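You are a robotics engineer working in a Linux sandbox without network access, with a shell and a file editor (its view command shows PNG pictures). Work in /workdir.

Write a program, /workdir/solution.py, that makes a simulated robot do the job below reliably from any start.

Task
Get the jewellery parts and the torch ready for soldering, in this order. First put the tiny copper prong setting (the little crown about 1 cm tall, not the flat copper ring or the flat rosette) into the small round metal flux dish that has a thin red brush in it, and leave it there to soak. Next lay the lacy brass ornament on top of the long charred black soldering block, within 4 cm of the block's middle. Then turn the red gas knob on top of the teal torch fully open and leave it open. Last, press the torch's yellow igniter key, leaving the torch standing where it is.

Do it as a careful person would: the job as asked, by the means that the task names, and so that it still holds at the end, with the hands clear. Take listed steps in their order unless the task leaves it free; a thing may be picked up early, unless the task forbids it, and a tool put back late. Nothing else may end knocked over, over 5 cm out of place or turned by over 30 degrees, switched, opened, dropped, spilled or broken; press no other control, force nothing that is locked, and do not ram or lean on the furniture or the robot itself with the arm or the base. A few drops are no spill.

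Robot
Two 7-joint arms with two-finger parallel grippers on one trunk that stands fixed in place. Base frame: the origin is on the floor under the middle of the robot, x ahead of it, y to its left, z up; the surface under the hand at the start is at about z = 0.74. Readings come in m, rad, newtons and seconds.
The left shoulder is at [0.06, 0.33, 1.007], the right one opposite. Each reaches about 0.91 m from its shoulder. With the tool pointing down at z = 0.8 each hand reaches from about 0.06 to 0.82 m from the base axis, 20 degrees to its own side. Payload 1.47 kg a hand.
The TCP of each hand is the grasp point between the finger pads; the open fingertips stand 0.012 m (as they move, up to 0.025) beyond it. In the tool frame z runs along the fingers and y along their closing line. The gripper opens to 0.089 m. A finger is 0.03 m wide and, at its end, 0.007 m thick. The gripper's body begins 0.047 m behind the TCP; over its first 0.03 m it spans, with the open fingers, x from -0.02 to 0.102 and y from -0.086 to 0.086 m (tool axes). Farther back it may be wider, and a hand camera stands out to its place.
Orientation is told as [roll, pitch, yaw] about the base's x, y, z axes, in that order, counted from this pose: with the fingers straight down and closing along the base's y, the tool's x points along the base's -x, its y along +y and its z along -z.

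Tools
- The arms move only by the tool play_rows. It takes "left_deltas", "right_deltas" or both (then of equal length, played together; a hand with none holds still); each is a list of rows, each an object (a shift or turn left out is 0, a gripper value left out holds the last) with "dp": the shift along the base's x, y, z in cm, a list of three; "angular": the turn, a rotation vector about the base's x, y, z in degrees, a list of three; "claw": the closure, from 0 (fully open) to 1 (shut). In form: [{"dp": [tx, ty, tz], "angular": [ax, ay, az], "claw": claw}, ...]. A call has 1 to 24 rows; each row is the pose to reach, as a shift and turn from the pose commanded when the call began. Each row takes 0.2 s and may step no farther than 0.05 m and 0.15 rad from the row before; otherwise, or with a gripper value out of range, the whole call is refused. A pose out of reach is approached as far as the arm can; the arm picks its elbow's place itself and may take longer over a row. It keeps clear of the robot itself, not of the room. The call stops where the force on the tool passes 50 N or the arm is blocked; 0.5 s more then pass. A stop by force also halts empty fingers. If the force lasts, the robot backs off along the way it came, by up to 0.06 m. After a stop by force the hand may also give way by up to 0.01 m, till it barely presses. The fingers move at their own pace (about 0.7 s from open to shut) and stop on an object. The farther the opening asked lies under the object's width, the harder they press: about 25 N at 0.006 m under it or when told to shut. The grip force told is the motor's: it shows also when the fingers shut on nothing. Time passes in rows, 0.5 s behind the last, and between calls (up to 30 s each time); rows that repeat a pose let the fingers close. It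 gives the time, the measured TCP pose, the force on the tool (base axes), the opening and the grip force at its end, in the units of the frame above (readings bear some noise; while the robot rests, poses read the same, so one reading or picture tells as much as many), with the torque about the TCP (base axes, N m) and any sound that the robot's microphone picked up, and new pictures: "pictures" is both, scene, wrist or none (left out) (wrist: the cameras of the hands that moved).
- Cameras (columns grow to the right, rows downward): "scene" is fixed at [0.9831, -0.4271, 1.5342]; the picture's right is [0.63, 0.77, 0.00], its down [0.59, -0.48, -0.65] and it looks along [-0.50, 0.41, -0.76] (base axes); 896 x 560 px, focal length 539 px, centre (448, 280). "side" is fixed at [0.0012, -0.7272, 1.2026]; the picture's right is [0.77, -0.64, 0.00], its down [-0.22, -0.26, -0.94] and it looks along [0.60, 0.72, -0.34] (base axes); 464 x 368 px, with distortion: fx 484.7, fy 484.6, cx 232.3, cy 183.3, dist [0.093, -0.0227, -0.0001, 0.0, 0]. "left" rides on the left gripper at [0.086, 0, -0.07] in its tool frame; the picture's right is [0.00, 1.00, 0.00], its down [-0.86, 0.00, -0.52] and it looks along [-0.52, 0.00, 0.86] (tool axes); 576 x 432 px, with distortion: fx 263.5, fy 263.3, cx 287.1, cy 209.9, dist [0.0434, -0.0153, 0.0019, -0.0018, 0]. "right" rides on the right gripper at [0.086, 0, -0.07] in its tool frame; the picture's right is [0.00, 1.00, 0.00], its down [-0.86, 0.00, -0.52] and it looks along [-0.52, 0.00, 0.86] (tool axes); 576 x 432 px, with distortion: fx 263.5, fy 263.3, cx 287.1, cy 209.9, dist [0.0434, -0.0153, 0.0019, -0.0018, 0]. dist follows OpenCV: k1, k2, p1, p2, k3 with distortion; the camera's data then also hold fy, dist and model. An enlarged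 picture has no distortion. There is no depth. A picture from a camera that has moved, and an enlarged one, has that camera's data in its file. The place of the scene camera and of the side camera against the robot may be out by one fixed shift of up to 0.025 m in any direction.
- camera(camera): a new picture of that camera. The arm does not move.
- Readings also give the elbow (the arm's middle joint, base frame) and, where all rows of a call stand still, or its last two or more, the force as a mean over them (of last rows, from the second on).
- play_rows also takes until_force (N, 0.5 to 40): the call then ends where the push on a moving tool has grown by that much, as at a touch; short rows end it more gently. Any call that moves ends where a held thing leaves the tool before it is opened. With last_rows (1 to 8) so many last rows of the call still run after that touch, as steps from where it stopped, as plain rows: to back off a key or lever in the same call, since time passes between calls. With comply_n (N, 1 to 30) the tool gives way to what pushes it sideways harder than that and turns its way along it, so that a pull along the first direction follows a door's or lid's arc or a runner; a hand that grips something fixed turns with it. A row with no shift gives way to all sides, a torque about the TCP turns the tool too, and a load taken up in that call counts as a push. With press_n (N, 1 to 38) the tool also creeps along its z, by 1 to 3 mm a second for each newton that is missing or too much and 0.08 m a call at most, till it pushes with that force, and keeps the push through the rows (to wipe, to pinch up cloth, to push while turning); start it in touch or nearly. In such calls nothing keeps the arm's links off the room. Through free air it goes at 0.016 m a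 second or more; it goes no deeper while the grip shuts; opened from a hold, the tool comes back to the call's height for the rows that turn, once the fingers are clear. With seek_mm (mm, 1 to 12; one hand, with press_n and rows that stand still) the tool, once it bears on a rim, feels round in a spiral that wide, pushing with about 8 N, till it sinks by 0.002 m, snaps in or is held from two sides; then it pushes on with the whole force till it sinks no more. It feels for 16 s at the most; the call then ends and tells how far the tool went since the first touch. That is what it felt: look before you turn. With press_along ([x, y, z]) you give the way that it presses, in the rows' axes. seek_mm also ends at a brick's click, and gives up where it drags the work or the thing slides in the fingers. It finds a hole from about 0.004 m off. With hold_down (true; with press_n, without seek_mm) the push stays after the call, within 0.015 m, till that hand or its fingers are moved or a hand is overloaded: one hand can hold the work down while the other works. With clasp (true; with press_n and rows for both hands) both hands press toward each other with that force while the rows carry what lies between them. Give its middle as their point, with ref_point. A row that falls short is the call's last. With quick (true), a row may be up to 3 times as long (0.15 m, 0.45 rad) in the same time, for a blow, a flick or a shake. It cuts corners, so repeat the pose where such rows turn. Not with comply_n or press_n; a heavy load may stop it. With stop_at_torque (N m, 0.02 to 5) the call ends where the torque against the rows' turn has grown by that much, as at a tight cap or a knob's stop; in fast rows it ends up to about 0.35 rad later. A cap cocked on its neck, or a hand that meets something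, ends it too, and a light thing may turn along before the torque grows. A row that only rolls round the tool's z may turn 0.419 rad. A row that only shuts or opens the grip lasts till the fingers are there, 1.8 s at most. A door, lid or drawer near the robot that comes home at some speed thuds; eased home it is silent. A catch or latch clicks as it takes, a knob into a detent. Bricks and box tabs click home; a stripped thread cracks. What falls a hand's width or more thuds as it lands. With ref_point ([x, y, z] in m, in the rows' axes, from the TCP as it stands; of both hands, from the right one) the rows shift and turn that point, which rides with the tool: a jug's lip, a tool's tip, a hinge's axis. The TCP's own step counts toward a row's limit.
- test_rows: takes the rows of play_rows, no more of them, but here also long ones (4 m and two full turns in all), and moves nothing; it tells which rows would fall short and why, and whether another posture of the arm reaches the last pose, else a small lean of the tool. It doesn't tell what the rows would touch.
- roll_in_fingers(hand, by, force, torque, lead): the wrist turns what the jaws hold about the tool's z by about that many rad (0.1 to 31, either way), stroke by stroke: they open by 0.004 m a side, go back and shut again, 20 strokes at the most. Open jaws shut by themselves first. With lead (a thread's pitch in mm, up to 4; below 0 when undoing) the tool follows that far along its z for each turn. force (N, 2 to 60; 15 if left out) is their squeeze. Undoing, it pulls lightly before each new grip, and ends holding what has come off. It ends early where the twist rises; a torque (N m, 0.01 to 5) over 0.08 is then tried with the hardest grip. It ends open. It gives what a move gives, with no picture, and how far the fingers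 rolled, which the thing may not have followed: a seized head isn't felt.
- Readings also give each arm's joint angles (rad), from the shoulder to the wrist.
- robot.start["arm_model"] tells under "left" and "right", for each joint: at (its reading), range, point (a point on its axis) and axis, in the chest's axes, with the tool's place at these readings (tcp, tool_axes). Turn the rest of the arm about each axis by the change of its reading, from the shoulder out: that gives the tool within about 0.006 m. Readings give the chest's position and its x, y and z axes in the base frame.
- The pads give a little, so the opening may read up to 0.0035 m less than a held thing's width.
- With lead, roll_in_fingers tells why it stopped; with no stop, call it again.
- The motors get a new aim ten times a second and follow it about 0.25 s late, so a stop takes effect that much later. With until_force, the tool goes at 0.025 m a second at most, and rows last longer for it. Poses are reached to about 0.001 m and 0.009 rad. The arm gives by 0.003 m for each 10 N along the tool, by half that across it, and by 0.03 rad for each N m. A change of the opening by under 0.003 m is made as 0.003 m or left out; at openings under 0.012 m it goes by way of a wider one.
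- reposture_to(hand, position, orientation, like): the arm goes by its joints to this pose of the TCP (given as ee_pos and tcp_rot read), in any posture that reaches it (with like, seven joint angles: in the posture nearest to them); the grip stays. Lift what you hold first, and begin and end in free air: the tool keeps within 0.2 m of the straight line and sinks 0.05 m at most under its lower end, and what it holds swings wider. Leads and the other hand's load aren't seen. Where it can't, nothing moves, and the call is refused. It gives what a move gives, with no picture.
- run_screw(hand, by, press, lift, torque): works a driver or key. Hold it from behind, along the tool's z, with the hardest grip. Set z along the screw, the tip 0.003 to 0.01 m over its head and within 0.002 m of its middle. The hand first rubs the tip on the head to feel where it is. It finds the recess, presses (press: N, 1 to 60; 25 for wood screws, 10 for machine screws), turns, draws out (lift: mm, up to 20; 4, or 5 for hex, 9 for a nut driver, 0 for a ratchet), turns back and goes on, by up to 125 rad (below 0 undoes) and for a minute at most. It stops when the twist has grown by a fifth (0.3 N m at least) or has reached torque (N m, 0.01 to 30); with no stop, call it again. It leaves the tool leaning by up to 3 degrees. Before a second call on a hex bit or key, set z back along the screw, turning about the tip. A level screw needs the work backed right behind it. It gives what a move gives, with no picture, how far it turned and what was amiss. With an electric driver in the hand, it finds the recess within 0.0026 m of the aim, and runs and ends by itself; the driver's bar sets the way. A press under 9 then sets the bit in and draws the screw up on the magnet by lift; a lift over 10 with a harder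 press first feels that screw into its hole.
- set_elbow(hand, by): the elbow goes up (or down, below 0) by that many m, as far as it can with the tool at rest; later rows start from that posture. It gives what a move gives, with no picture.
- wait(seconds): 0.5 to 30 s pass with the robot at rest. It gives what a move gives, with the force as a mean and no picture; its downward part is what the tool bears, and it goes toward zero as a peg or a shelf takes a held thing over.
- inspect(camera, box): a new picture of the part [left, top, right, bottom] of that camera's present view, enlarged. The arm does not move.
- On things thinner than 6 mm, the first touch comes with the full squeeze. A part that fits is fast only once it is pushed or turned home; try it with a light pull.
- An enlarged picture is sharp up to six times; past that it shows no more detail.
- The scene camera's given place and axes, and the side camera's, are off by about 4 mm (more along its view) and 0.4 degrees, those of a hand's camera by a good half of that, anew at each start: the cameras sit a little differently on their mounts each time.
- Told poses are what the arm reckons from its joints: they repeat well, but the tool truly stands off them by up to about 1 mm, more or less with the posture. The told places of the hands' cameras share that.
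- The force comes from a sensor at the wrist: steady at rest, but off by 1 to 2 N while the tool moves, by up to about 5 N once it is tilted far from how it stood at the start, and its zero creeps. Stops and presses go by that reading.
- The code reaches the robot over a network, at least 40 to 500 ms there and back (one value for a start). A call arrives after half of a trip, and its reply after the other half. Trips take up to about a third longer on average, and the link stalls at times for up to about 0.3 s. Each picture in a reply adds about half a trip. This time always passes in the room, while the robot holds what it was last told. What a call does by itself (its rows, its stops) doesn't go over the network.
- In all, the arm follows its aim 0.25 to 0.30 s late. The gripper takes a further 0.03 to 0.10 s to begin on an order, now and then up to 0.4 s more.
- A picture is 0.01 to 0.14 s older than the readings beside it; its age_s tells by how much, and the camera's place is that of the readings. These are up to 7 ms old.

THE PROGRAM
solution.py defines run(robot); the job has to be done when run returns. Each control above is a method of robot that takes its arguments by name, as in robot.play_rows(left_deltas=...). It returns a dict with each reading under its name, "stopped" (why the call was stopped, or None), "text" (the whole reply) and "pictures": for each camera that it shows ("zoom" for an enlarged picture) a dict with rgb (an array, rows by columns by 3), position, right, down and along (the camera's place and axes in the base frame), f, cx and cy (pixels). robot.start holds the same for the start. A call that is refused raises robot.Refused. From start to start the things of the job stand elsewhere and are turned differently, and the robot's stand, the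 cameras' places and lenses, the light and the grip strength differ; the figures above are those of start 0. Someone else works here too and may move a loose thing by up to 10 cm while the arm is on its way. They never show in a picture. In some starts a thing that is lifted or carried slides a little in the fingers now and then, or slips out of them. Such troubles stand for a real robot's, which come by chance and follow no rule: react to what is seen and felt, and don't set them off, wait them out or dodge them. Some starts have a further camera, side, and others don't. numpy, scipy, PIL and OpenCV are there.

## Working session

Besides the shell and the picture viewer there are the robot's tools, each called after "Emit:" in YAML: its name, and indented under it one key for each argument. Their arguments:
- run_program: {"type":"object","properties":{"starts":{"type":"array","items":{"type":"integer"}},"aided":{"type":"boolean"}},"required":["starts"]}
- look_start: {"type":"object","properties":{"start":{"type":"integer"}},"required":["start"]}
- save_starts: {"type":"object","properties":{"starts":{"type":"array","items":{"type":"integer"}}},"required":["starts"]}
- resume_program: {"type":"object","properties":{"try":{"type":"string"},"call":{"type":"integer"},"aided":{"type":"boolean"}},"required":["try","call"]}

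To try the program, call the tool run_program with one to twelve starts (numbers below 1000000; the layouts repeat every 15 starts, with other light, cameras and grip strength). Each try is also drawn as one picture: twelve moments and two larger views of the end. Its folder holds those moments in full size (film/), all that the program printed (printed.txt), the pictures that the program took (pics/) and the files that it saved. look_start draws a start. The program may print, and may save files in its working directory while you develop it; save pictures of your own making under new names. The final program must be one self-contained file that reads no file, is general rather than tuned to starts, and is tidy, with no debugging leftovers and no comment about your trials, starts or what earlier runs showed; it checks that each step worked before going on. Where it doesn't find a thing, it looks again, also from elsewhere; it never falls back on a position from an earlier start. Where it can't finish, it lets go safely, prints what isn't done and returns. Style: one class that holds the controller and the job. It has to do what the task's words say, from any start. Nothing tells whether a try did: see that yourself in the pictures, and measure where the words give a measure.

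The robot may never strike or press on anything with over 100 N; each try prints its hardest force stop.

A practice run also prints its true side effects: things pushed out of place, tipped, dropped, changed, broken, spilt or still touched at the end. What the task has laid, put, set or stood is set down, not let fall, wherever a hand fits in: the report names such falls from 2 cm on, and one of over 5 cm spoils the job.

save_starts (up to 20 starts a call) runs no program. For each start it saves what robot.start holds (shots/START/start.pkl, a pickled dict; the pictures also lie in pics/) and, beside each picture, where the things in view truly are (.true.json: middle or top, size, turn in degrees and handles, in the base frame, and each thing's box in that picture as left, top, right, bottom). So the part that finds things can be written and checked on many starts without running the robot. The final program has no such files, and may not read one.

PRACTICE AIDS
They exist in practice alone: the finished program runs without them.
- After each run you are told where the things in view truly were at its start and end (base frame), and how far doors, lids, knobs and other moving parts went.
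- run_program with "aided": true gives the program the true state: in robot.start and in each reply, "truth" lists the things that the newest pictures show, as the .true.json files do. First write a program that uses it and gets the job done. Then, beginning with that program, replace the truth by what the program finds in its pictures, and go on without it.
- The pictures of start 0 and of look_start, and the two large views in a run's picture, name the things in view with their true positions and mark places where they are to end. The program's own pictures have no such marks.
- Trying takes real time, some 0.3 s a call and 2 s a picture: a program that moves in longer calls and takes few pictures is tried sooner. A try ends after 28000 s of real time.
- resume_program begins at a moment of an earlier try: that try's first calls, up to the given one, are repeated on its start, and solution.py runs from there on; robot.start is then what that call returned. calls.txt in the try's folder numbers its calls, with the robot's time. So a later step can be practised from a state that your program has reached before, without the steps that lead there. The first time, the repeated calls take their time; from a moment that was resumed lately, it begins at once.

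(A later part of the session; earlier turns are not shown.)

```bash
cd /workdir; cat src/c_see.py src/d_find.py
```

```text
    # ---------------------------------------------------------------- seeing

    @staticmethod
    def project(view, points):
        seen = (np.asarray(points) - view['at']) @ (view['K'] @ view['axes']).T
        return seen[..., :2] / np.maximum(seen[..., 2:], 1e-6)

    @staticmethod
    def rays(view, pixels):
        pixels = np.concatenate([pixels, np.ones_like(pixels[..., :1])], axis=-1)
        return pixels @ np.linalg.inv(view['K'] @ view['axes']).T

    @staticmethod
    def corrected(view, fix):
        return dict(view, at=view['at'] + fix[:3] @ view['axes'],
                    axes=Rotation.from_rotvec(fix[3:]).as_matrix() @ view['axes'])

    @staticmethod
    def grid(middle, half, cell):
        """A level square of points; x grows with the row and y with the column."""
        steps = np.arange(-round(half / cell), round(half / cell) + 1) * cell
        return np.stack([*np.meshgrid(steps, steps, indexing='ij'), np.zeros((len(steps),) * 2)], axis=-1) + middle

    def sample(self, view, points, image=None, border=cv2.BORDER_CONSTANT):
        pixels = self.project(view, points).astype(np.float32)
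        return cv2.remap(view['rgb'] if image is None else image, pixels, None, cv2.INTER_LINEAR, borderMode=border)

    @staticmethod
    def as_view(picture):
        u, _, v = np.linalg.svd([picture['right'], picture['down'], picture['along']])
        lens = [[picture['f'], 0, picture['cx'] - 0.5], [0, picture['f'], picture['cy'] - 0.5], [0, 0, 1]]
        return {'rgb': picture['rgb'], 'at': np.array(picture['position']), 'axes': u @ v, 'K': np.array(lens)}

    def camera_mount(self, hand):
        """The hand's camera as a view in the tool's frame."""
        view, tool = self.as_view(self.now['pictures'][hand]), self.tool[hand]
        return dict(view, at=(view['at'] - self.aim[hand][:3]) @ tool, axes=view['axes'] @ tool)

    def snap(self, hand, at, half):
        """An enlarged view of what lies within half of the point."""
        mount = self.mount[hand]
        local = (at - self.aim[hand][:3]) @ self.tool[hand]
        size = np.array(mount['rgb'].shape[1::-1])
        reach = np.clip(half * mount['K'][0, 0] / np.linalg.norm(local - mount['at']), 32, size[0] / 2) * size / size[0]
        middle = np.clip(self.project(mount, local), reach, size - reach)
        box = np.round([*(middle - reach), *(middle + reach)]).astype(int).tolist()
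        view = self.as_view(self.robot.inspect(camera=hand, box=box)['pictures']['zoom'])
        view['rgb'] = np.clip(view['rgb'] / self.white[hand], 0, 255).astype(np.uint8)
        return self.corrected(view, self.fix[hand])

    def viewpoints(self, hand, at, distance, yaw, lean, shifts=((0, 0),)):
        """Poses from which the camera faces the point, lean degrees off plumb, far enough to clear the bench."""
        tool = self.upright(yaw, FREE_RAY - lean)
        ray = np.sin(np.radians(lean)) * self.heading(yaw) - np.cos(np.radians(lean)) * UP
        aside = np.array(shifts) @ [self.heading(yaw), self.heading(yaw + 90)]
        while True:
            places = at + (aside - ray) * distance - tool @ self.mount[hand]['at']
            poses = np.array([[*place, yaw, FREE_RAY - lean] for place in places])
            if (poses[:, 2] >= self.clear_heights(hand, poses)).all():
                return poses
            distance += 0.02

    def scan(self, hand, at, distance, half, twist=0, lean=FREE_RAY, sweep=0.2):
        """Looks at the point from four poses, brings the map up to date there and returns the views."""
        self.take_turn(hand)
        at = np.array(at, float)
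        yaw = self.easy_yaw(hand, at - [distance * np.sin(np.radians(lean)), 0, 0]) + SIDE[hand] * twist
        views = []
        for pose in self.viewpoints(hand, at, distance, yaw, lean, [(0, 0), (0.04, 0.125), (-0.12, 0), (0.04, -0.125)]):
            self.travel(hand, pose)
            views.append(self.snap(hand, at, half))
        self.update_map(views, min(self.top + sweep, views[0]['at'][2] - 0.1))
        return views

    def calibrate(self, hand, at):
        """Learns the colour cast of the hand's camera and how it truly sits on its mount."""
        self.take_turn(hand)
        at, views = np.array(at), []
        for twist, lean in ((120, 22), (60, 2), (0, 12)):
            self.travel(hand, self.viewpoints(hand, at, 0.35, self.easy_yaw(hand, at) + SIDE[hand] * twist, lean)[0])
            views.append(self.snap(hand, at, 0.14))
        colours = np.log(np.vstack([view['rgb'].reshape(-1, 3) for view in views]) + 5.0)
        self.white[hand] = np.exp(np.median(colours - colours.mean(axis=1, keepdims=True), axis=0))
        self.fix[hand] = self.fit_mount(views, at)

    def fit_mount(self, views, at):
        """The small shift and turn of the camera that make the rays of matching features meet."""
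        cell = 0.0005
        plane = self.grid(at, 0.13, cell)
        sift = cv2.SIFT_create(contrastThreshold=0.015)
        features = []
        for view in views:
            flat = cv2.cvtColor(self.sample(view, plane), cv2.COLOR_RGB2GRAY)
            spots, marks = sift.detectAndCompute(flat, cv2.erode((flat > 0).astype(np.uint8), np.ones((15, 15))))
            if len(spots) < 20:
                return np.zeros(6)
            features.append((plane[0, 0] + cell * np.array([[*spot.pt[::-1], 0] for spot in spots]), marks))
        pairs = []
        for i, j in itertools.combinations(range(len(views)), 2):
            matches = cv2.BFMatcher(crossCheck=True).match(features[i][1], features[j][1])
            a, b = features[i][0][[m.queryIdx for m in matches]], features[j][0][[m.trainIdx for m in matches]]
            close = np.linalg.norm(a - b, axis=1) < 0.02
            pairs.append((i, j, self.project(views[i], a[close]), self.project(views[j], b[close])))

        def gaps(fix):
            moved, out = [self.corrected(view, fix) for view in views], []
            for i, j, a, b in pairs:
                across = np.cross(self.rays(moved[i], a), self.rays(moved[j], b))
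                base = moved[j]['at'] - moved[i]['at']
                scale = np.linalg.norm(views[j]['at'] - views[i]['at']) / np.linalg.norm(base)
                out.append(across @ base / np.linalg.norm(across, axis=1) * scale)
            return np.concatenate(out)

        fix, spread = np.zeros(6), np.array([0.002] * 3 + [0.003] * 3)
        if len(gaps(fix)) < 30:
            return fix
        for tolerance in (0.004, 0.001, 0.0005, 0.0003, 0.0003):
            trust = 1 / (1 + (gaps(fix) / tolerance) ** 2)
            weights = np.sqrt(30 * trust / trust.sum()) / 0.0003
            fix = least_squares(lambda x: np.concatenate([gaps(x) * weights, x / spread]), fix, x_scale=spread).x
        return fix

    @staticmethod
    def texture(rgb):
        """Fine detail of brightness and warmth, scaled to a like strength everywhere."""
        light = np.log(rgb.astype(np.float32) + 12)
        detail = cv2.GaussianBlur(np.dstack([light.mean(axis=2), 0.75 * (light[..., 0] - light[..., 2])]), (0, 0), 0.6)
        detail -= cv2.GaussianBlur(detail, (0, 0), 3)
        return detail / np.sqrt(cv2.GaussianBlur((detail ** 2).sum(axis=2), (0, 0), 3) + 0.02 ** 2)[..., None]

    def stereo(self, views, ceiling):
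        """Sweeps level planes through the views at half size: the first of them, its points, and which are sure."""
        halve = np.array([[0.5, 0, -0.25], [0, 0.5, -0.25], [0, 0, 1]])
        views = [dict(view, rgb=cv2.resize(view['rgb'], None, fx=0.5, fy=0.5, interpolation=cv2.INTER_AREA),
                      K=halve @ view['K']) for view in views]
        first, details = views[0], [self.texture(view['rgb']) for view in views]
        rows, columns = first['rgb'].shape[:2]
        step = 1 / (first['K'][0, 0] * max(0.01, *(np.linalg.norm(view['at'] - first['at']) for view in views)))
        nearness = np.arange(1 / first['at'][2], 1 / (first['at'][2] - ceiling), step)
        back = np.linalg.inv(first['K'] @ first['axes'])
        cost = np.empty((rows, columns, len(nearness)), np.float32)
        for level, near in enumerate(nearness):
            misfits = []
            for view, detail in zip(views[1:], details[1:]):
                warp = view['K'] @ view['axes'] @ (np.eye(3) - np.outer(first['at'] - view['at'], UP * near)) @ back
                gap = np.abs(details[0] - cv2.warpPerspective(
                    detail, warp, (columns, rows), flags=cv2.INTER_LINEAR | cv2.WARP_INVERSE_MAP, borderValue=(np.nan,) * 2))
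                misfits.append(cv2.blur(np.nan_to_num(np.minimum(gap[..., 0] + gap[..., 1], 1.5), nan=0.8), (3, 3)))
            cost[..., level] = (np.sum(misfits, axis=0) - 0.7 * np.max(misfits, axis=0)) / (len(misfits) - 0.7)
        total = np.zeros_like(cost)
        for order, way in itertools.product(((0, 1, 2), (1, 0, 2)), (1, -1)):
            path = np.zeros_like(cost.transpose(order)[0])
            for costs, totals in zip(cost.transpose(order)[::way], total.transpose(order)[::way]):
                path -= path.min(axis=1, keepdims=True)
                cheapest = np.minimum(path, 1.6)
                cheapest[:, 1:] = np.minimum(cheapest[:, 1:], path[:, :-1] + 0.12)
                cheapest[:, :-1] = np.minimum(cheapest[:, :-1], path[:, 1:] + 0.12)
                path = cheapest + costs
                totals += path
        best = total.argmin(axis=2).clip(1, len(nearness) - 2)[..., None]
        smooth = cv2.blur(cost, (5, 5))
        below, here, above = (np.take_along_axis(smooth, best + k, 2)[..., 0] for k in (-1, 0, 1))
        level = best[..., 0] + np.clip((below - above) / (2 * np.maximum(np.maximum(below, above) - here, 0.02)), -0.7, 0.7)
        margin = np.where(abs(np.arange(len(nearness)) - best) > 3, total, np.inf).min(axis=2) - total.min(axis=2)
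        patches = np.where((margin > 1.5) & (here < 0.6), best[..., 0], -9).astype(np.int16)
        cv2.filterSpeckles(patches, -9, 20, 1)
        rays = self.rays(first, np.dstack(np.meshgrid(np.arange(columns), np.arange(rows))).astype(float))
        points = first['at'] - rays / (np.minimum(rays[..., 2], -0.01) * (nearness[0] + level * step))[..., None]
        return first, points, (patches >= 0) & (rays[..., 2] < -0.2)

    def update_map(self, views, ceiling):
        """Adds the views' points to the map and drops old ones that they see again or see through."""
        first, points, sure = self.stereo(views, ceiling)
        column, row = np.round(self.project(first, self.points)).astype(int).T
        seen = (column >= 0) & (column < sure.shape[1]) & (row >= 0) & (row < sure.shape[0])
        row, column = row * seen, column * seen
        lowest = np.where(ndimage.uniform_filter(sure.astype(float), 9) > 0.3, points[..., 2], np.inf)
        stale = seen & (self.points[:, 2] < ceiling) & (self.points[:, 2] > lowest[row, column] - 0.008)
        # Low specks that stand out from all round them are noise on the bare bench.
        usual = ndimage.median_filter(points[..., 2], 9)
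        fresh = points[sure & ((points[..., 2] < usual + 0.002) | (points[..., 2] > self.top + 0.015))]
        fresh = fresh[(fresh[:, 2] > self.top - 0.03) & (fresh[:, 0] > 0.17) & (np.hypot(*fresh[:, :2].T) < 1.1)]
        self.points = np.vstack([self.points[~stale], fresh])
        x, y, z = self.points.T
        # What seems to hang before the bench's near edge is a mismatch on the floor.
        level = np.abs(z - self.top) < 0.01
        real = x > (np.percentile(x[level], 0.2) if self.places and level.any() else 0)
        self.relief = np.full(self.relief.shape, self.top)
        np.maximum.at(self.relief, self.cells(x[real], y[real]), z[real])
        self.relief = ndimage.maximum_filter(self.relief, footprint=np.hypot(*np.mgrid[-3:4, -3:4]) < 3.2)

    def cells(self, x, y):
        """The relief's rows and columns at these places."""
        return tuple(np.clip(np.round(v / RELIEF_CELL).astype(int) + size // 2, 0, size - 1)
                     for v, size in zip((x, y), self.relief.shape))

    def peaks(self, cell, lowest):
        """The map's highest point in each cell, where it lies over a height."""
        high = self.points[self.points[:, 2] > lowest]
        high = high[np.argsort(-high[:, 2])]
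        return high[np.unique(np.round(high[:, :2] / cell) @ [10000, 1], return_index=True)[1]]

    # ---------------------------------------------------------------- finding
    # A finder takes views, a point and how far round it to search. It returns its finds, the best first:
    # dicts with score, at (the middle of the thing's underside) and, where it has one, yaw.

    @staticmethod
    def tones(rgb):
        """Lightness, redness and yellowness, each on a log scale."""
        red, green, blue = np.moveaxis(np.log(rgb.astype(np.float32) + 15), -1, 0)
        return (red + green + blue) / 3, red - green, green - blue

    def olive(self, rgb):
        _, red, yellow = self.tones(rgb)
        return np.clip(np.minimum(yellow, 1 - yellow) - 2 * np.maximum(np.maximum(red - 0.03, -red), 0), 0, 0.3) / 0.3

    @staticmethod
    def blur(image, spread, cell):
        return cv2.GaussianBlur(image, (0, 0), spread / cell)

    @staticmethod
    def band(image, inner, outer, cell):
        """The image's mean over a ring round each pixel."""
        steps = np.arange(-int(outer / cell) - 1, int(outer / cell) + 2)
        radius = np.hypot(steps[:, None], steps)
        ring = np.clip(np.minimum(radius - inner / cell, outer / cell - radius) + 0.5, 0, 1).astype(np.float32)
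        return cv2.filter2D(image.astype(np.float32), -1, ring / ring.sum())

    def ridge(self, light, radius, cell):
        """How much of a circle round each pixel runs along a thin bright line."""
        thin = self.blur(light, 0.0005, cell) - self.blur(light, 0.002, cell)
        return self.band(np.tanh(thin / 0.05), radius - 0.0006, radius + 0.0006, cell)

    def bearing(self, views, middle, inner, outer, strength, turn=np.eye(3)):
        """The direction from a point in which a colour lies, in a turned plane, and how strongly it shows there."""
        ways = np.array([self.heading(yaw) for yaw in range(0, 360, 3)])
        ring = middle + (ways @ turn.T)[:, None] * np.linspace(inner, outer, 12)[:, None]
        shows = np.mean([strength(self.sample(view, ring)).mean(axis=1) for view in views], axis=0)
        x, y, _ = (shows * (ways @ ways[ndimage.gaussian_filter1d(shows, 4, mode='wrap').argmax()] > 0.5)) @ ways
        return np.degrees(np.arctan2(y, x)), shows.max()

    def levels(self, views, near, reach, span):
        """The heights at which to try a thing's underside; one view can only confirm a known height."""
        if len(views) == 1:
            return [near[2]]
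        return self.top + (np.arange(0, span, 0.009) if reach > 0.05 else np.arange(-0.004, span, 0.002))

    def best_places(self, views, near, reach, rise, span, rate, least):
        """Rates the views as flattened onto levels that lie rise over the underside, and returns the peaks."""
< truncated lines 250-261 >
...ear)[..., :2].max(axis=2) <= reach
        finds = [{'score': score, 'at': np.array([*at[:2], levels[level]])}
                 for score, at, level in zip(best[peaks], plane[peaks], np.argmax(scores, axis=0)[peaks])]
        return sorted(finds, key=lambda find: -find['score'])

    def find_dish(self, views, near, reach):
        """A bright rim round an olive lining, with a red brush across it."""
        def rate(flat, cell):
            olive, (light, red, _) = self.olive(flat), self.tones(flat)
            lining = self.band(olive, 0.022, 0.029, cell) - self.band(olive, 0.034, 0.039, cell)
            brush = np.clip(self.band(red > 0.3, 0.02, 0.04, cell) / 0.005, 0, 1)
            return np.clip(lining / 0.6, 0, 1) * (0.8 + 0.2 * brush) * self.ridge(light, 0.0323, cell)

        finds = self.best_places(views, near, reach, 0.03, 0.012, rate, 0.4)
        return [dict(find, brush=self.trace_brush(views, find['at'])) for find in finds]

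    def trace_brush(self, views, dish):
        """Points along the brush, from its tip on the dish's floor to its red end beyond the rim."""
        along = np.linspace(-0.038, 0.02, 59)[:, None]
        lines = np.array([dish + 0.0323 * self.heading(yaw) + 0.0315 * UP + along * (self.heading(yaw + skew) + 0.42 * UP)
                          for yaw in range(0, 360, 2) for skew in range(-36, 37, 3)])
        red = sum(np.clip(self.tones(self.sample(view, lines))[1] - 0.2, 0, 0.6).sum(axis=1) for view in views)
        return lines[red >= 0.85 * red.max()].mean(axis=0)

    def fretwork(self, rgb, cell):
        """How much each pixel looks like part of a thin olive bar."""
        olive = self.olive(rgb)
        light = self.tones(rgb)[0] + olive / 2
        thin = self.blur(light, 0.0006, cell) - self.blur(light, 0.0025, cell)
        return self.blur(self.blur(olive, 0.0005, cell) * (1 + np.tanh(thin / 0.08)) / 2, 0.0004, cell)

    def hoops(self, radius, apart):
        return np.array([radius * self.heading(yaw) + side * apart * UP
                         for side in (-0.5, 0.5) for yaw in range(0, 360, 10)])

    def fit_cage(self, views, blob, levels):
        """The place and tilt at which the ornament's two hoops lie on olive bars and have none round them."""
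        bars = [self.fretwork(view['rgb'], np.linalg.norm(blob['at'] - view['at']) / view['K'][0, 0])
                for view in views]
        model = np.vstack([self.hoops(0.0212, 0.0136), self.hoops(0.0262, 0.017)])
        weights = np.repeat([2, -1], len(model) // 2) / len(model)

        def misfit(trials):
            turns = Rotation.from_rotvec(trials[3:].T @ np.eye(2, 3)).as_matrix()
            points = model @ turns.transpose(0, 2, 1) + trials[:3].T[:, None] + ORNAMENT_MIDDLE
            return -np.mean([self.sample(view, points, image) @ weights for view, image in zip(views, bars)], axis=0)

        bounds = [(v - 0.016, v + 0.016) for v in blob['at'][:2]] + [(levels[0], levels[-1])] + [(-1.7, 1.7)] * 2
        best = differential_evolution(misfit, bounds, strategy='rand1bin', maxiter=200, popsize=60, seed=0,
                                      mutation=(0.3, 0.7), recombination=0.9, polish=False,
                                      updating='deferred', vectorized=True)
        return {'score': 0.3 * blob['score'] - 0.7 * best.fun, 'at': best.x[:3],
                'turn': Rotation.from_rotvec([*best.x[3:], 0]).as_matrix()}

    def find_ornament(self, views, near, reach):
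        """A cage of two olive hoops round fretwork, flat or else tilted; turn has its leaves along x and its axis on z."""
        def lacy(flat, cell):
            bars = self.fretwork(flat, cell)
            return self.band(np.abs(bars - self.blur(bars, 0.002, cell)), -1, 0.018, cell) / 0.15

        def level_hoop(flat, cell):
            light = self.tones(flat)[0] + self.olive(flat) / 3
            return np.minimum(lacy(flat, cell) / 0.7, 1) * self.ridge(light, 0.0222, cell)

        finds = [dict(find, turn=np.eye(3)) for find in self.best_places(views, near, reach, 0.016, 0.042, level_hoop, 0.45)]
        if self.handled and not (finds and finds[0]['score'] > 0.8):
            finds += [self.fit_cage(views, blob, self.levels(views, near, 0, 0.06))
                      for blob in self.best_places(views, near, reach, 0.016, 0.042, lacy, 0.8)[:2]]
        leaves = [radius * self.heading(yaw) for radius in (0.028, 0.031, 0.034) for yaw in range(-32, 33, 4)]
        for find in finds:
            middle = find['at'] + ORNAMENT_MIDDLE
            find['yaw'], _ = self.bearing(views, middle, 0.029, 0.038, self.olive, find['turn'])
            find['turn'] = find['turn'] @ Rotation.from_euler('z', find['yaw'], degrees=True).as_matrix()
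            find['avoid'] = middle + leaves @ find['turn'].T
            find['body'] = np.vstack([middle + self.hoops(0.0235, 0.018) @ find['turn'].T, find['avoid'][::3]])
        least = 0.45 if reach > 0.05 else 0.55
        return sorted((find for find in finds if find['score'] > least), key=lambda find: -find['score'])

    def find_torch(self, views, near, reach):
        """A red disc high up with a yellow key beside it; yaw points to the key, open is the knob's angle."""
        def rate(flat, cell):
            red = np.clip((self.tones(flat)[1] - 0.3) / 0.3, 0, 1)
            return self.band(red, -1, 0.011, cell) - self.band(red, 0.0115, 0.019, cell)

        def yellow(rgb):
            return np.clip((self.tones(rgb)[2] - 0.75) / 0.25, 0, 1)

        finds = self.best_places(views, near, reach, KNOB_HEIGHT, 0.012, rate, 0.45)
        for find in finds:
            knob = find['at'] + KNOB_HEIGHT * UP
            find['yaw'], find['key'] = self.bearing(views, knob - 0.032 * UP, 0.022, 0.034, yellow)
            face, grain = self.grid(knob + 0.003 * UP, 0.007, 0.00025), 0
            for view in views:
                along_x, along_y = np.gradient(self.blur(self.tones(self.sample(view, face))[0], 1, 1))
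                grain += ((along_x + 1j * along_y)[np.linalg.norm(face - knob, axis=2) < 0.0076] ** 2).sum()
            find['open'] = (np.degrees(np.angle(grain)) / 2 + 90 - find['yaw'] + 30) % 180 - 30
        return [find for find in finds if find['key'] > 0.15]

    def height_map(self, middle, half, cell):
        """The mean height of the map's points in each cell of grid(middle, half, cell); NaN where there are none."""
        edges = (np.arange(-round(half / cell), round(half / cell) + 2) - 0.5) * cell
        x, y, z = (self.points - [*middle[:2], 0]).T
        count, total = (np.histogram2d(x, y, edges, weights=weights)[0] for weights in (None, z))
        return np.where(count > 0, total / np.maximum(count, 1), np.nan)

    def find_block(self, views, near, reach):
        """A long, dark, flat bar that stands clear of what is round it."""
        cell, length, width = 0.004, 0.35, 0.058
        plane = self.grid(near, reach + 0.22, cell)
        plane[..., 2] = self.height_map(near, reach + 0.22, cell)
        known = np.isfinite(plane[..., 2])
        raised = np.abs(plane[..., 2] - self.top - 0.034) < 0.009
        vote = np.where(known, 2.0 * raised - 1, 0).astype(np.float32)
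        offsets, best = self.grid([0, 0, 0], 0.21, cell), (0.5,)
        for yaw in range(0, 180, 3):
            along, across = np.abs(offsets @ self.heading(yaw)), np.abs(offsets @ self.heading(yaw + 90))
            inside = (along < length / 2) & (across < width / 2)
            around = (along < length / 2 + 0.025) & (across < width / 2 + 0.025) & ~inside
            scores = cv2.filter2D(vote, -1, (0.6 * inside / inside.sum() - 0.4 * around / around.sum()).astype(np.float32))
            if scores.max() > best[0]:
                best = (scores.max(), yaw, plane.reshape(-1, 3)[scores.argmax(), :2])
        if len(best) == 1:
            return []
        score, yaw, middle = best
        ways = np.array([self.heading(yaw)[:2], self.heading(yaw + 90)[:2]])
        face = plane[raised & (np.abs((plane[..., :2] - middle) @ ways.T) < [length / 2 + 0.02, width / 2 + 0.015]).all(axis=2)]
        ways = np.linalg.svd(face[:, :2] - face[:, :2].mean(axis=0), full_matrices=False)[2]
        ways[1] *= np.sign(ways[1] @ (middle - views[0]['at'][:2]))
        ends, near_edge = np.percentile(face[:, :2] @ ways[0], [2, 98]), np.percentile(face[:, :2] @ ways[1], 2)
        at = np.array([*[ends.mean(), near_edge + width / 2] @ ways, np.median(face[:, 2])])
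        dark = np.percentile(self.sample(views[0], face[None]), 30) < np.median(views[0]['rgb'])
        if not dark or np.abs(at - near)[:2].max() > reach:
            return []
        return [{'score': score, 'at': at, 'yaw': np.degrees(np.arctan2(ways[0, 1], ways[0, 0]))}]

    def draw_setting(self, turn, ray, cell, size):
        """How the setting, a square basket with four prongs, looks along a ray when flattened onto its mid-level."""
        def corner(number, height):
            return [0.005 * (1, -1, -1, 1)[number % 4], 0.005 * (1, 1, -1, -1)[number % 4], height - 0.0045]

        def copper(light):
            return 1.18 * light, 0.91 * light, 0.775 * light

        parts = []
        for k in range(4):
            facing = turn.apply(self.heading(90 + 90 * k))
            wall = np.add((52, 22, 22), (facing @ ray < 0) * np.sqrt(max(0, facing[2])) * np.array([120, 105, 90]))
            parts += [([corner(k, 0.0005), corner(k + 1, 0.0005), corner(k + 1, 0.0062), corner(k, 0.0062)], wall, 0),
                      ([corner(k, 0.0005), corner(k + 1, 0.0005)], copper(100), 0.00046),
                      ([corner(k, 0.0062), corner(k + 1, 0.0062)], copper(205), 0.00046),
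                      ([corner(k, 0), corner(k, 0.0085)], copper(100), 0.0005),
                      ([corner(k, 0.009)] * 2, copper(215), 0.0007)]
        parts = sorted(((turn.apply(points), colour, radius) for points, colour, radius in parts),
                       key=lambda part: 3 * part[2] - part[0].mean(axis=0) @ ray)
        flat = Rotation.from_euler('z', turn.as_euler('xyz')[2])
        shadow = flat.apply([corner(k, 0) for k in range(4)]) * [1.2, 1.2, 1]
        canvas = np.full((3 * size, 3 * size, 3), (100, 95, 95), np.uint8)
        for points, colour, radius in [(shadow, (60, 57, 57), 0)] + parts:
            points = points[:, :2] - points[:, 2:] * ray[:2] / ray[2]
            pixels = np.round(16 * (points[:, ::-1] * 3 / cell + (3 * size - 1) / 2)).astype(np.int32)
            if radius:
                cv2.line(canvas, tuple(pixels[0]), tuple(pixels[1]), colour, max(1, round(6 * radius / cell)), cv2.LINE_8, 4)
            else:
                cv2.fillConvexPoly(canvas, pixels, colour, cv2.LINE_8, 4)
        return cv2.resize(canvas, (size, size), interpolation=cv2.INTER_AREA)

    def match_setting(self, views, near, reach, levels, postures, cell):
        """The place and posture (tilt, yaw) near the point at which drawings of the setting fit the views best."""
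        def detail(rgb):
            light, red, yellow = self.tones(rgb)
            both = np.dstack([light, 2 * red + yellow])
            return both - self.blur(both, 0.003, cell)

        margin = round(0.0088 / cell)
        plane = self.grid([*near[:2], 0.0048], margin * cell + reach, cell)
        flats = [[detail(self.sample(view, plane + level * UP, border=cv2.BORDER_REPLICATE)) for view in views]
                 for level in levels]
        best = {'score': -1}
        for tilt, yaw in postures:
            turn, drawings = Rotation.from_euler('xz', [tilt, yaw], degrees=True), []
            for view in views:
                distance = np.linalg.norm(near - view['at'])
                drawing = self.draw_setting(turn, (near - view['at']) / distance, cell, 2 * margin + 1)
                drawings.append(detail(self.blur(drawing, max(cell / 2, 0.7 * distance / view['K'][0, 0]), cell)))
            for level, layer in zip(levels, flats):
                scores = np.mean([cv2.matchTemplate(*pair, cv2.TM_CCOEFF_NORMED) for pair in zip(layer, drawings)], axis=0)
                row, column = np.unravel_index(scores.argmax(), scores.shape)
                if scores[row, column] > best['score']:
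                    at = np.array([*plane[row + margin, column + margin, :2], level])
                    best = {'score': scores[row, column], 'at': at, 'tilt': tilt, 'yaw': yaw}
        return best

    def find_setting(self, views, near, reach):
        """The copper basket: standing or, once it has been handled, lying or leaning any way."""
        standing = [(0, yaw) for yaw in range(0, 90, 10)]
        lying = [(90, yaw) for yaw in range(0, 360, 15)] + [(180, yaw) for yaw in range(0, 90, 15)]
        leaning = [(tilt, yaw) for tilt in (30, 60, 120, 150) for yaw in range(0, 360, 20)]
        if reach > 0.05:
            patches = self.grid([*near[:2], self.top], reach - 0.03, 0.06).reshape(-1, 3)
            size = views[0]['rgb'].shape[1::-1]
            patches = patches[(np.abs(self.project(views[0], patches) / size - 0.5) < 0.56).all(axis=1)]
            finds = [self.match_setting(views[:1], patch, 0.03, [self.top], standing + lying * self.handled, 0.0005)
                     for patch in patches]
            levels = self.levels(views, near, 0, 0.04)
            finds = [self.refine_setting(views, find, 0.02, levels, 0.0005)
                     for find in sorted(finds, key=lambda find: -find['score'])[:4]]
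        else:
            finds, levels = [], self.levels(views, near, reach, 0.04)
            for postures in (standing, lying + leaning)[:1 + self.handled]:
                if not finds or finds[0]['score'] < 0.65:
                    rough = self.match_setting(views, near, reach, levels[::2], postures, 0.0005)
                    close = [level for level in levels if abs(level - rough['at'][2]) < 0.005]
                    finds.append(self.refine_setting(views, rough, 0.003, close, 0.0003))
        finds = [dict(find, turn=np.eye(3), body=find['at'][None], avoid=self.trinkets(views, find['at']))
                 for find in finds if find['score'] > 0.5]
        return sorted(finds, key=lambda find: -find['score'])

    def trinkets(self, views, setting):
        """Points on the wires and beads round the setting, which are too low to show in the map."""
        plane, shows = self.grid(setting + 0.001 * UP, 0.035, 0.0004), []
        for view in views:
            light, red, _ = self.tones(self.sample(view, plane, border=cv2.BORDER_REPLICATE))
            shows.append(ndimage.maximum_filter(light + 3 * red - self.blur(light + 3 * red, 0.002, 0.0004), 3))
        return plane[(np.min(shows, axis=0) > 0.2) & (np.linalg.norm(plane - setting, axis=2) > 0.011)] + 0.0035 * UP

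    def refine_setting(self, views, find, reach, levels, cell):
        postures = [(find['tilt'], find['yaw'] + turn) for turn in (-8, -4, -2, 0, 2, 4, 8)]
        return self.match_setting(views, find['at'], reach, levels, postures, cell)
```

```bash
cd /workdir; cat src/e_search.py; cat src/z_tail.py; cat src/dev_log.py
```

```text
    # ---------------------------------------------------------------- searching

    def find(self, name, views, near, reach):
        return getattr(self, 'find_' + name)(views, np.asarray(near, float), reach)

    def hand_for(self, *places):
        """The hand that holds something, else the one that reaches the places best."""
        if self.held:
            return self.held['hand']
        return min(SIDE, key=lambda hand: max(self.stretch(hand, at) for at in places))

    def survey(self):
        """Maps the bench, tall things first, and notes where each thing of the job seems to be."""
        for hand in SIDE:
            self.move(hand, self.shifted(hand, UP * max(0.0, self.top + 0.4 - self.aim[hand][2])), opening=FULL_OPEN)
        at = np.array([0.68, -0.08, self.top + 0.1])
        overview, tiles = (self.scan('right', at, 0.6, 0.7, lean=36, sweep=0.42), at), []
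        for hand in ('left', 'right'):
            self.calibrate(hand, [0.46, SIDE[hand] * 0.14, self.top])
            for ahead, lean in TILES:
                at = np.array([ahead, SIDE[hand] * 0.18, self.top])
                tiles.append((self.scan(hand, at, 0.47, 0.29, lean=lean), at + [0.06, 0, 0]))
        counts, edges = np.histogram(self.points[:, 2], np.arange(self.top - 0.03, self.top + 0.03, 0.0005))
        self.top = edges[ndimage.gaussian_filter1d(counts.astype(float), 3).argmax()] + 0.00025
        for name in CLOSE_LOOK:
            finds = [find for views, at in tiles + [overview] * (name == 'torch') for find in self.find(name, views, at, 0.3)]
            if finds:
                self.places[name] = max(finds, key=lambda find: find['score'])['at']

    def guesses(self, name):
        """Places worth a close look: the last known one, then finds round it, then finds all over the bench."""
        known, looks = self.places.get(name), []
        if known is not None:
            yield known, 0
            middle = known + CLOSE_LOOK[name][0] * UP
            looks = [(middle, 0.38, 0.25, twist, FREE_RAY) for twist in (0, 100)]
        for twist, aside in ((0, 0.18), (80, 0.12), (160, 0.26)):
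            tiles = [(np.array([ahead, side * aside, self.top]), 0.47, 0.29, twist, FREE_RAY if twist else lean)
                     for ahead, lean in TILES for side in SIDE.values()]
            looks += sorted(tiles, key=lambda tile: 0 if known is None else np.linalg.norm(tile[0] - known))
        for at, distance, half, twist, lean in looks:
            views = self.scan(self.hand_for(at), at, distance, half, twist, lean)
            for find in self.find(name, views, at, half + 0.02)[:2]:
                yield find['at'], min(twist, 80)

    def locate(self, name, hand=None):
        """Measures a thing from close by, with the hand named if that one reaches it."""
        height, distance, half = CLOSE_LOOK[name]
        for guess, twist in self.guesses(name):
            seer = hand if hand and self.stretch(hand, guess) < REACH else self.hand_for(guess)
            lean = FREE_RAY if twist else np.interp(self.stretch(seer, guess), [0.6, 0.7], [FREE_RAY, 20])
            finds = self.find(name, self.scan(seer, guess + height * UP, distance, half, twist, lean), guess, 0.04)
            if finds:
                self.places[name] = finds[0]['at']
                return dict(finds[0], name=name, hand=seer)
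        raise RuntimeError(f'the {name} was not found')

    def glance(self, hand, thing):
        """Where one picture from here shows a thing, if that is near where it was measured; else None."""
        view = self.snap(hand, thing['at'] + CLOSE_LOOK[thing['name']][0] * UP, 0.07)
        finds = self.find(thing['name'], [view], thing['at'], 0.015)
        return finds[0]['at'] if finds else None

    def in_place(self, hand, thing):
        """Checks that a thing has not been moved, unless the view is too flat or has misled about this place before."""
        camera = self.aim[hand][:3] + self.tool[hand] @ self.mount[hand]['at']
        ray = thing['at'] + CLOSE_LOOK[thing['name']][0] * UP - camera
        slope = np.hypot(*ray[:2]) / abs(ray[2])
        if slope > 0.85 or (self.doubted and np.hypot(*(thing['at'] - self.doubted['at'])[:2]) < 0.003):
            return True
        seen = self.glance(hand, thing)
        if seen is None or np.linalg.norm(seen - thing['at']) > 0.004 + 0.007 * slope:
            self.doubted = thing
        return self.doubted is not thing

def run(robot):
    SolderingPrep(robot).work()

import json,time
class Dev(SolderingPrep):
    tag='survey'; log=[]; n=0; jl=[]; shorts=0; quiet=False
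    def say(self,*a): print('%5.0f'%self.now['time'],'c%d'%self.n,*a)
    def snap(self,hand,at,half):
        self.n+=1
        self.log.append([self.tag,hand,self.fix[hand].tolist(),self.white[hand].tolist(),list(map(float,at))]); return super().snap(hand,at,half)
    def scan(self,hand,at,*a,**k):
        self.tag='%s%d'%(self.tag.rstrip('0123456789'),len(self.log)); return super().scan(hand,at,*a,**k)
    def calibrate(self,hand,at):
        self.tag='cal'+hand; super().calibrate(hand,at); self.tag='survey'
    def locate(self,name,hand=None):
        self.tag=name; n=len(self.log); f=super().locate(name,hand)
        name in('dish','block') and f['score']>.6 and len(self.log)-n==4 or self.say('L',name,f['hand'][0],'%.2f'%f['score'],f['at'].round(4),'%.0f'%f.get('yaw',0),*(['TILT %.0f'%np.degrees(np.arccos(abs(f['turn'][2,2]))),f['turn'][:,2].round(2)] if 'turn' in f and f['turn'][2,2]<.9999 else []),*['%s=%.0f'%(k,f[k]) for k in('tilt','open') if f.get(k)],*(['pics %d-%d'%(n,len(self.log))] if len(self.log)-n>4 else [])); return f
    def in_place(self,hand,thing):
        self.tag='hover%s%d'%(thing['name'],len(self.log)); ok=super().in_place(hand,thing)
        if not ok: self.say('NOT THERE',thing['name'],self.tag)
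        return ok
    def straddle_knob(self,t):
        self.quiet=True; ok=super().straddle_knob(t); self.quiet=False; self.say('knob',self.aim[t['hand']][:4].round(4),ok); return ok
    def plan_grasp(self,hand,thing,failed):
        c,p,w,o=super().plan_grasp(hand,thing,failed)
        if hand==thing['hand']: self.say('plan',hand[0],round(c),p[3:].round(),'w%.3f+%.0f'%(w,1000*(o-w)))
        return c,p,w,o
    def lower(self,hand,pose,beyond):
        o=super().lower(hand,pose,beyond)
        if not self.quiet: self.say('lower',pose.round(3),'over %.4f'%o,'touch' if self.now['stopped'] else '','F',self.now[hand+'_contact_force'][2])
        return o
    def grip(self,hand,opening):
        w=super().grip(hand,opening)
        if abs(w-opening)>0.002 and not (opening==KNOB_WIDTH-0.006 and abs(w-.0216)<.001): self.say('grip %.3f -> %.4f'%(opening,w))
        return w
    def play(self,hand,poses,*a,**k):
        self.n+=1; ok=super().play(hand,poses,*a,**k)
        self.jl.append([self.n,hand,self.aim[hand].round(3).tolist(),list(self.now[hand+'_joint angles']),list(self.now[hand+'_elbow'])])
        heard=[x for x in self.now['text'].split('\n') if x.startswith('heard')]
        if heard: self.say(heard,'w',self.width(hand))
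        if not ok and not ('until_force' in k and self.now['stopped']) and self.shorts<5: self.shorts+=1; self.say('SHORT',hand,np.round(poses[-1],3),self.aim[hand].round(3),self.now['stopped'],np.round(self.now[hand+'_joint angles'],2))
        return ok
def run(robot):
    np.set_printoptions(suppress=True)
    b=Dev(robot)
    try: b.work()
    finally: json.dump(dict(log=b.log,top=b.top,jl=b.jl),open('tags.json','w'))
```

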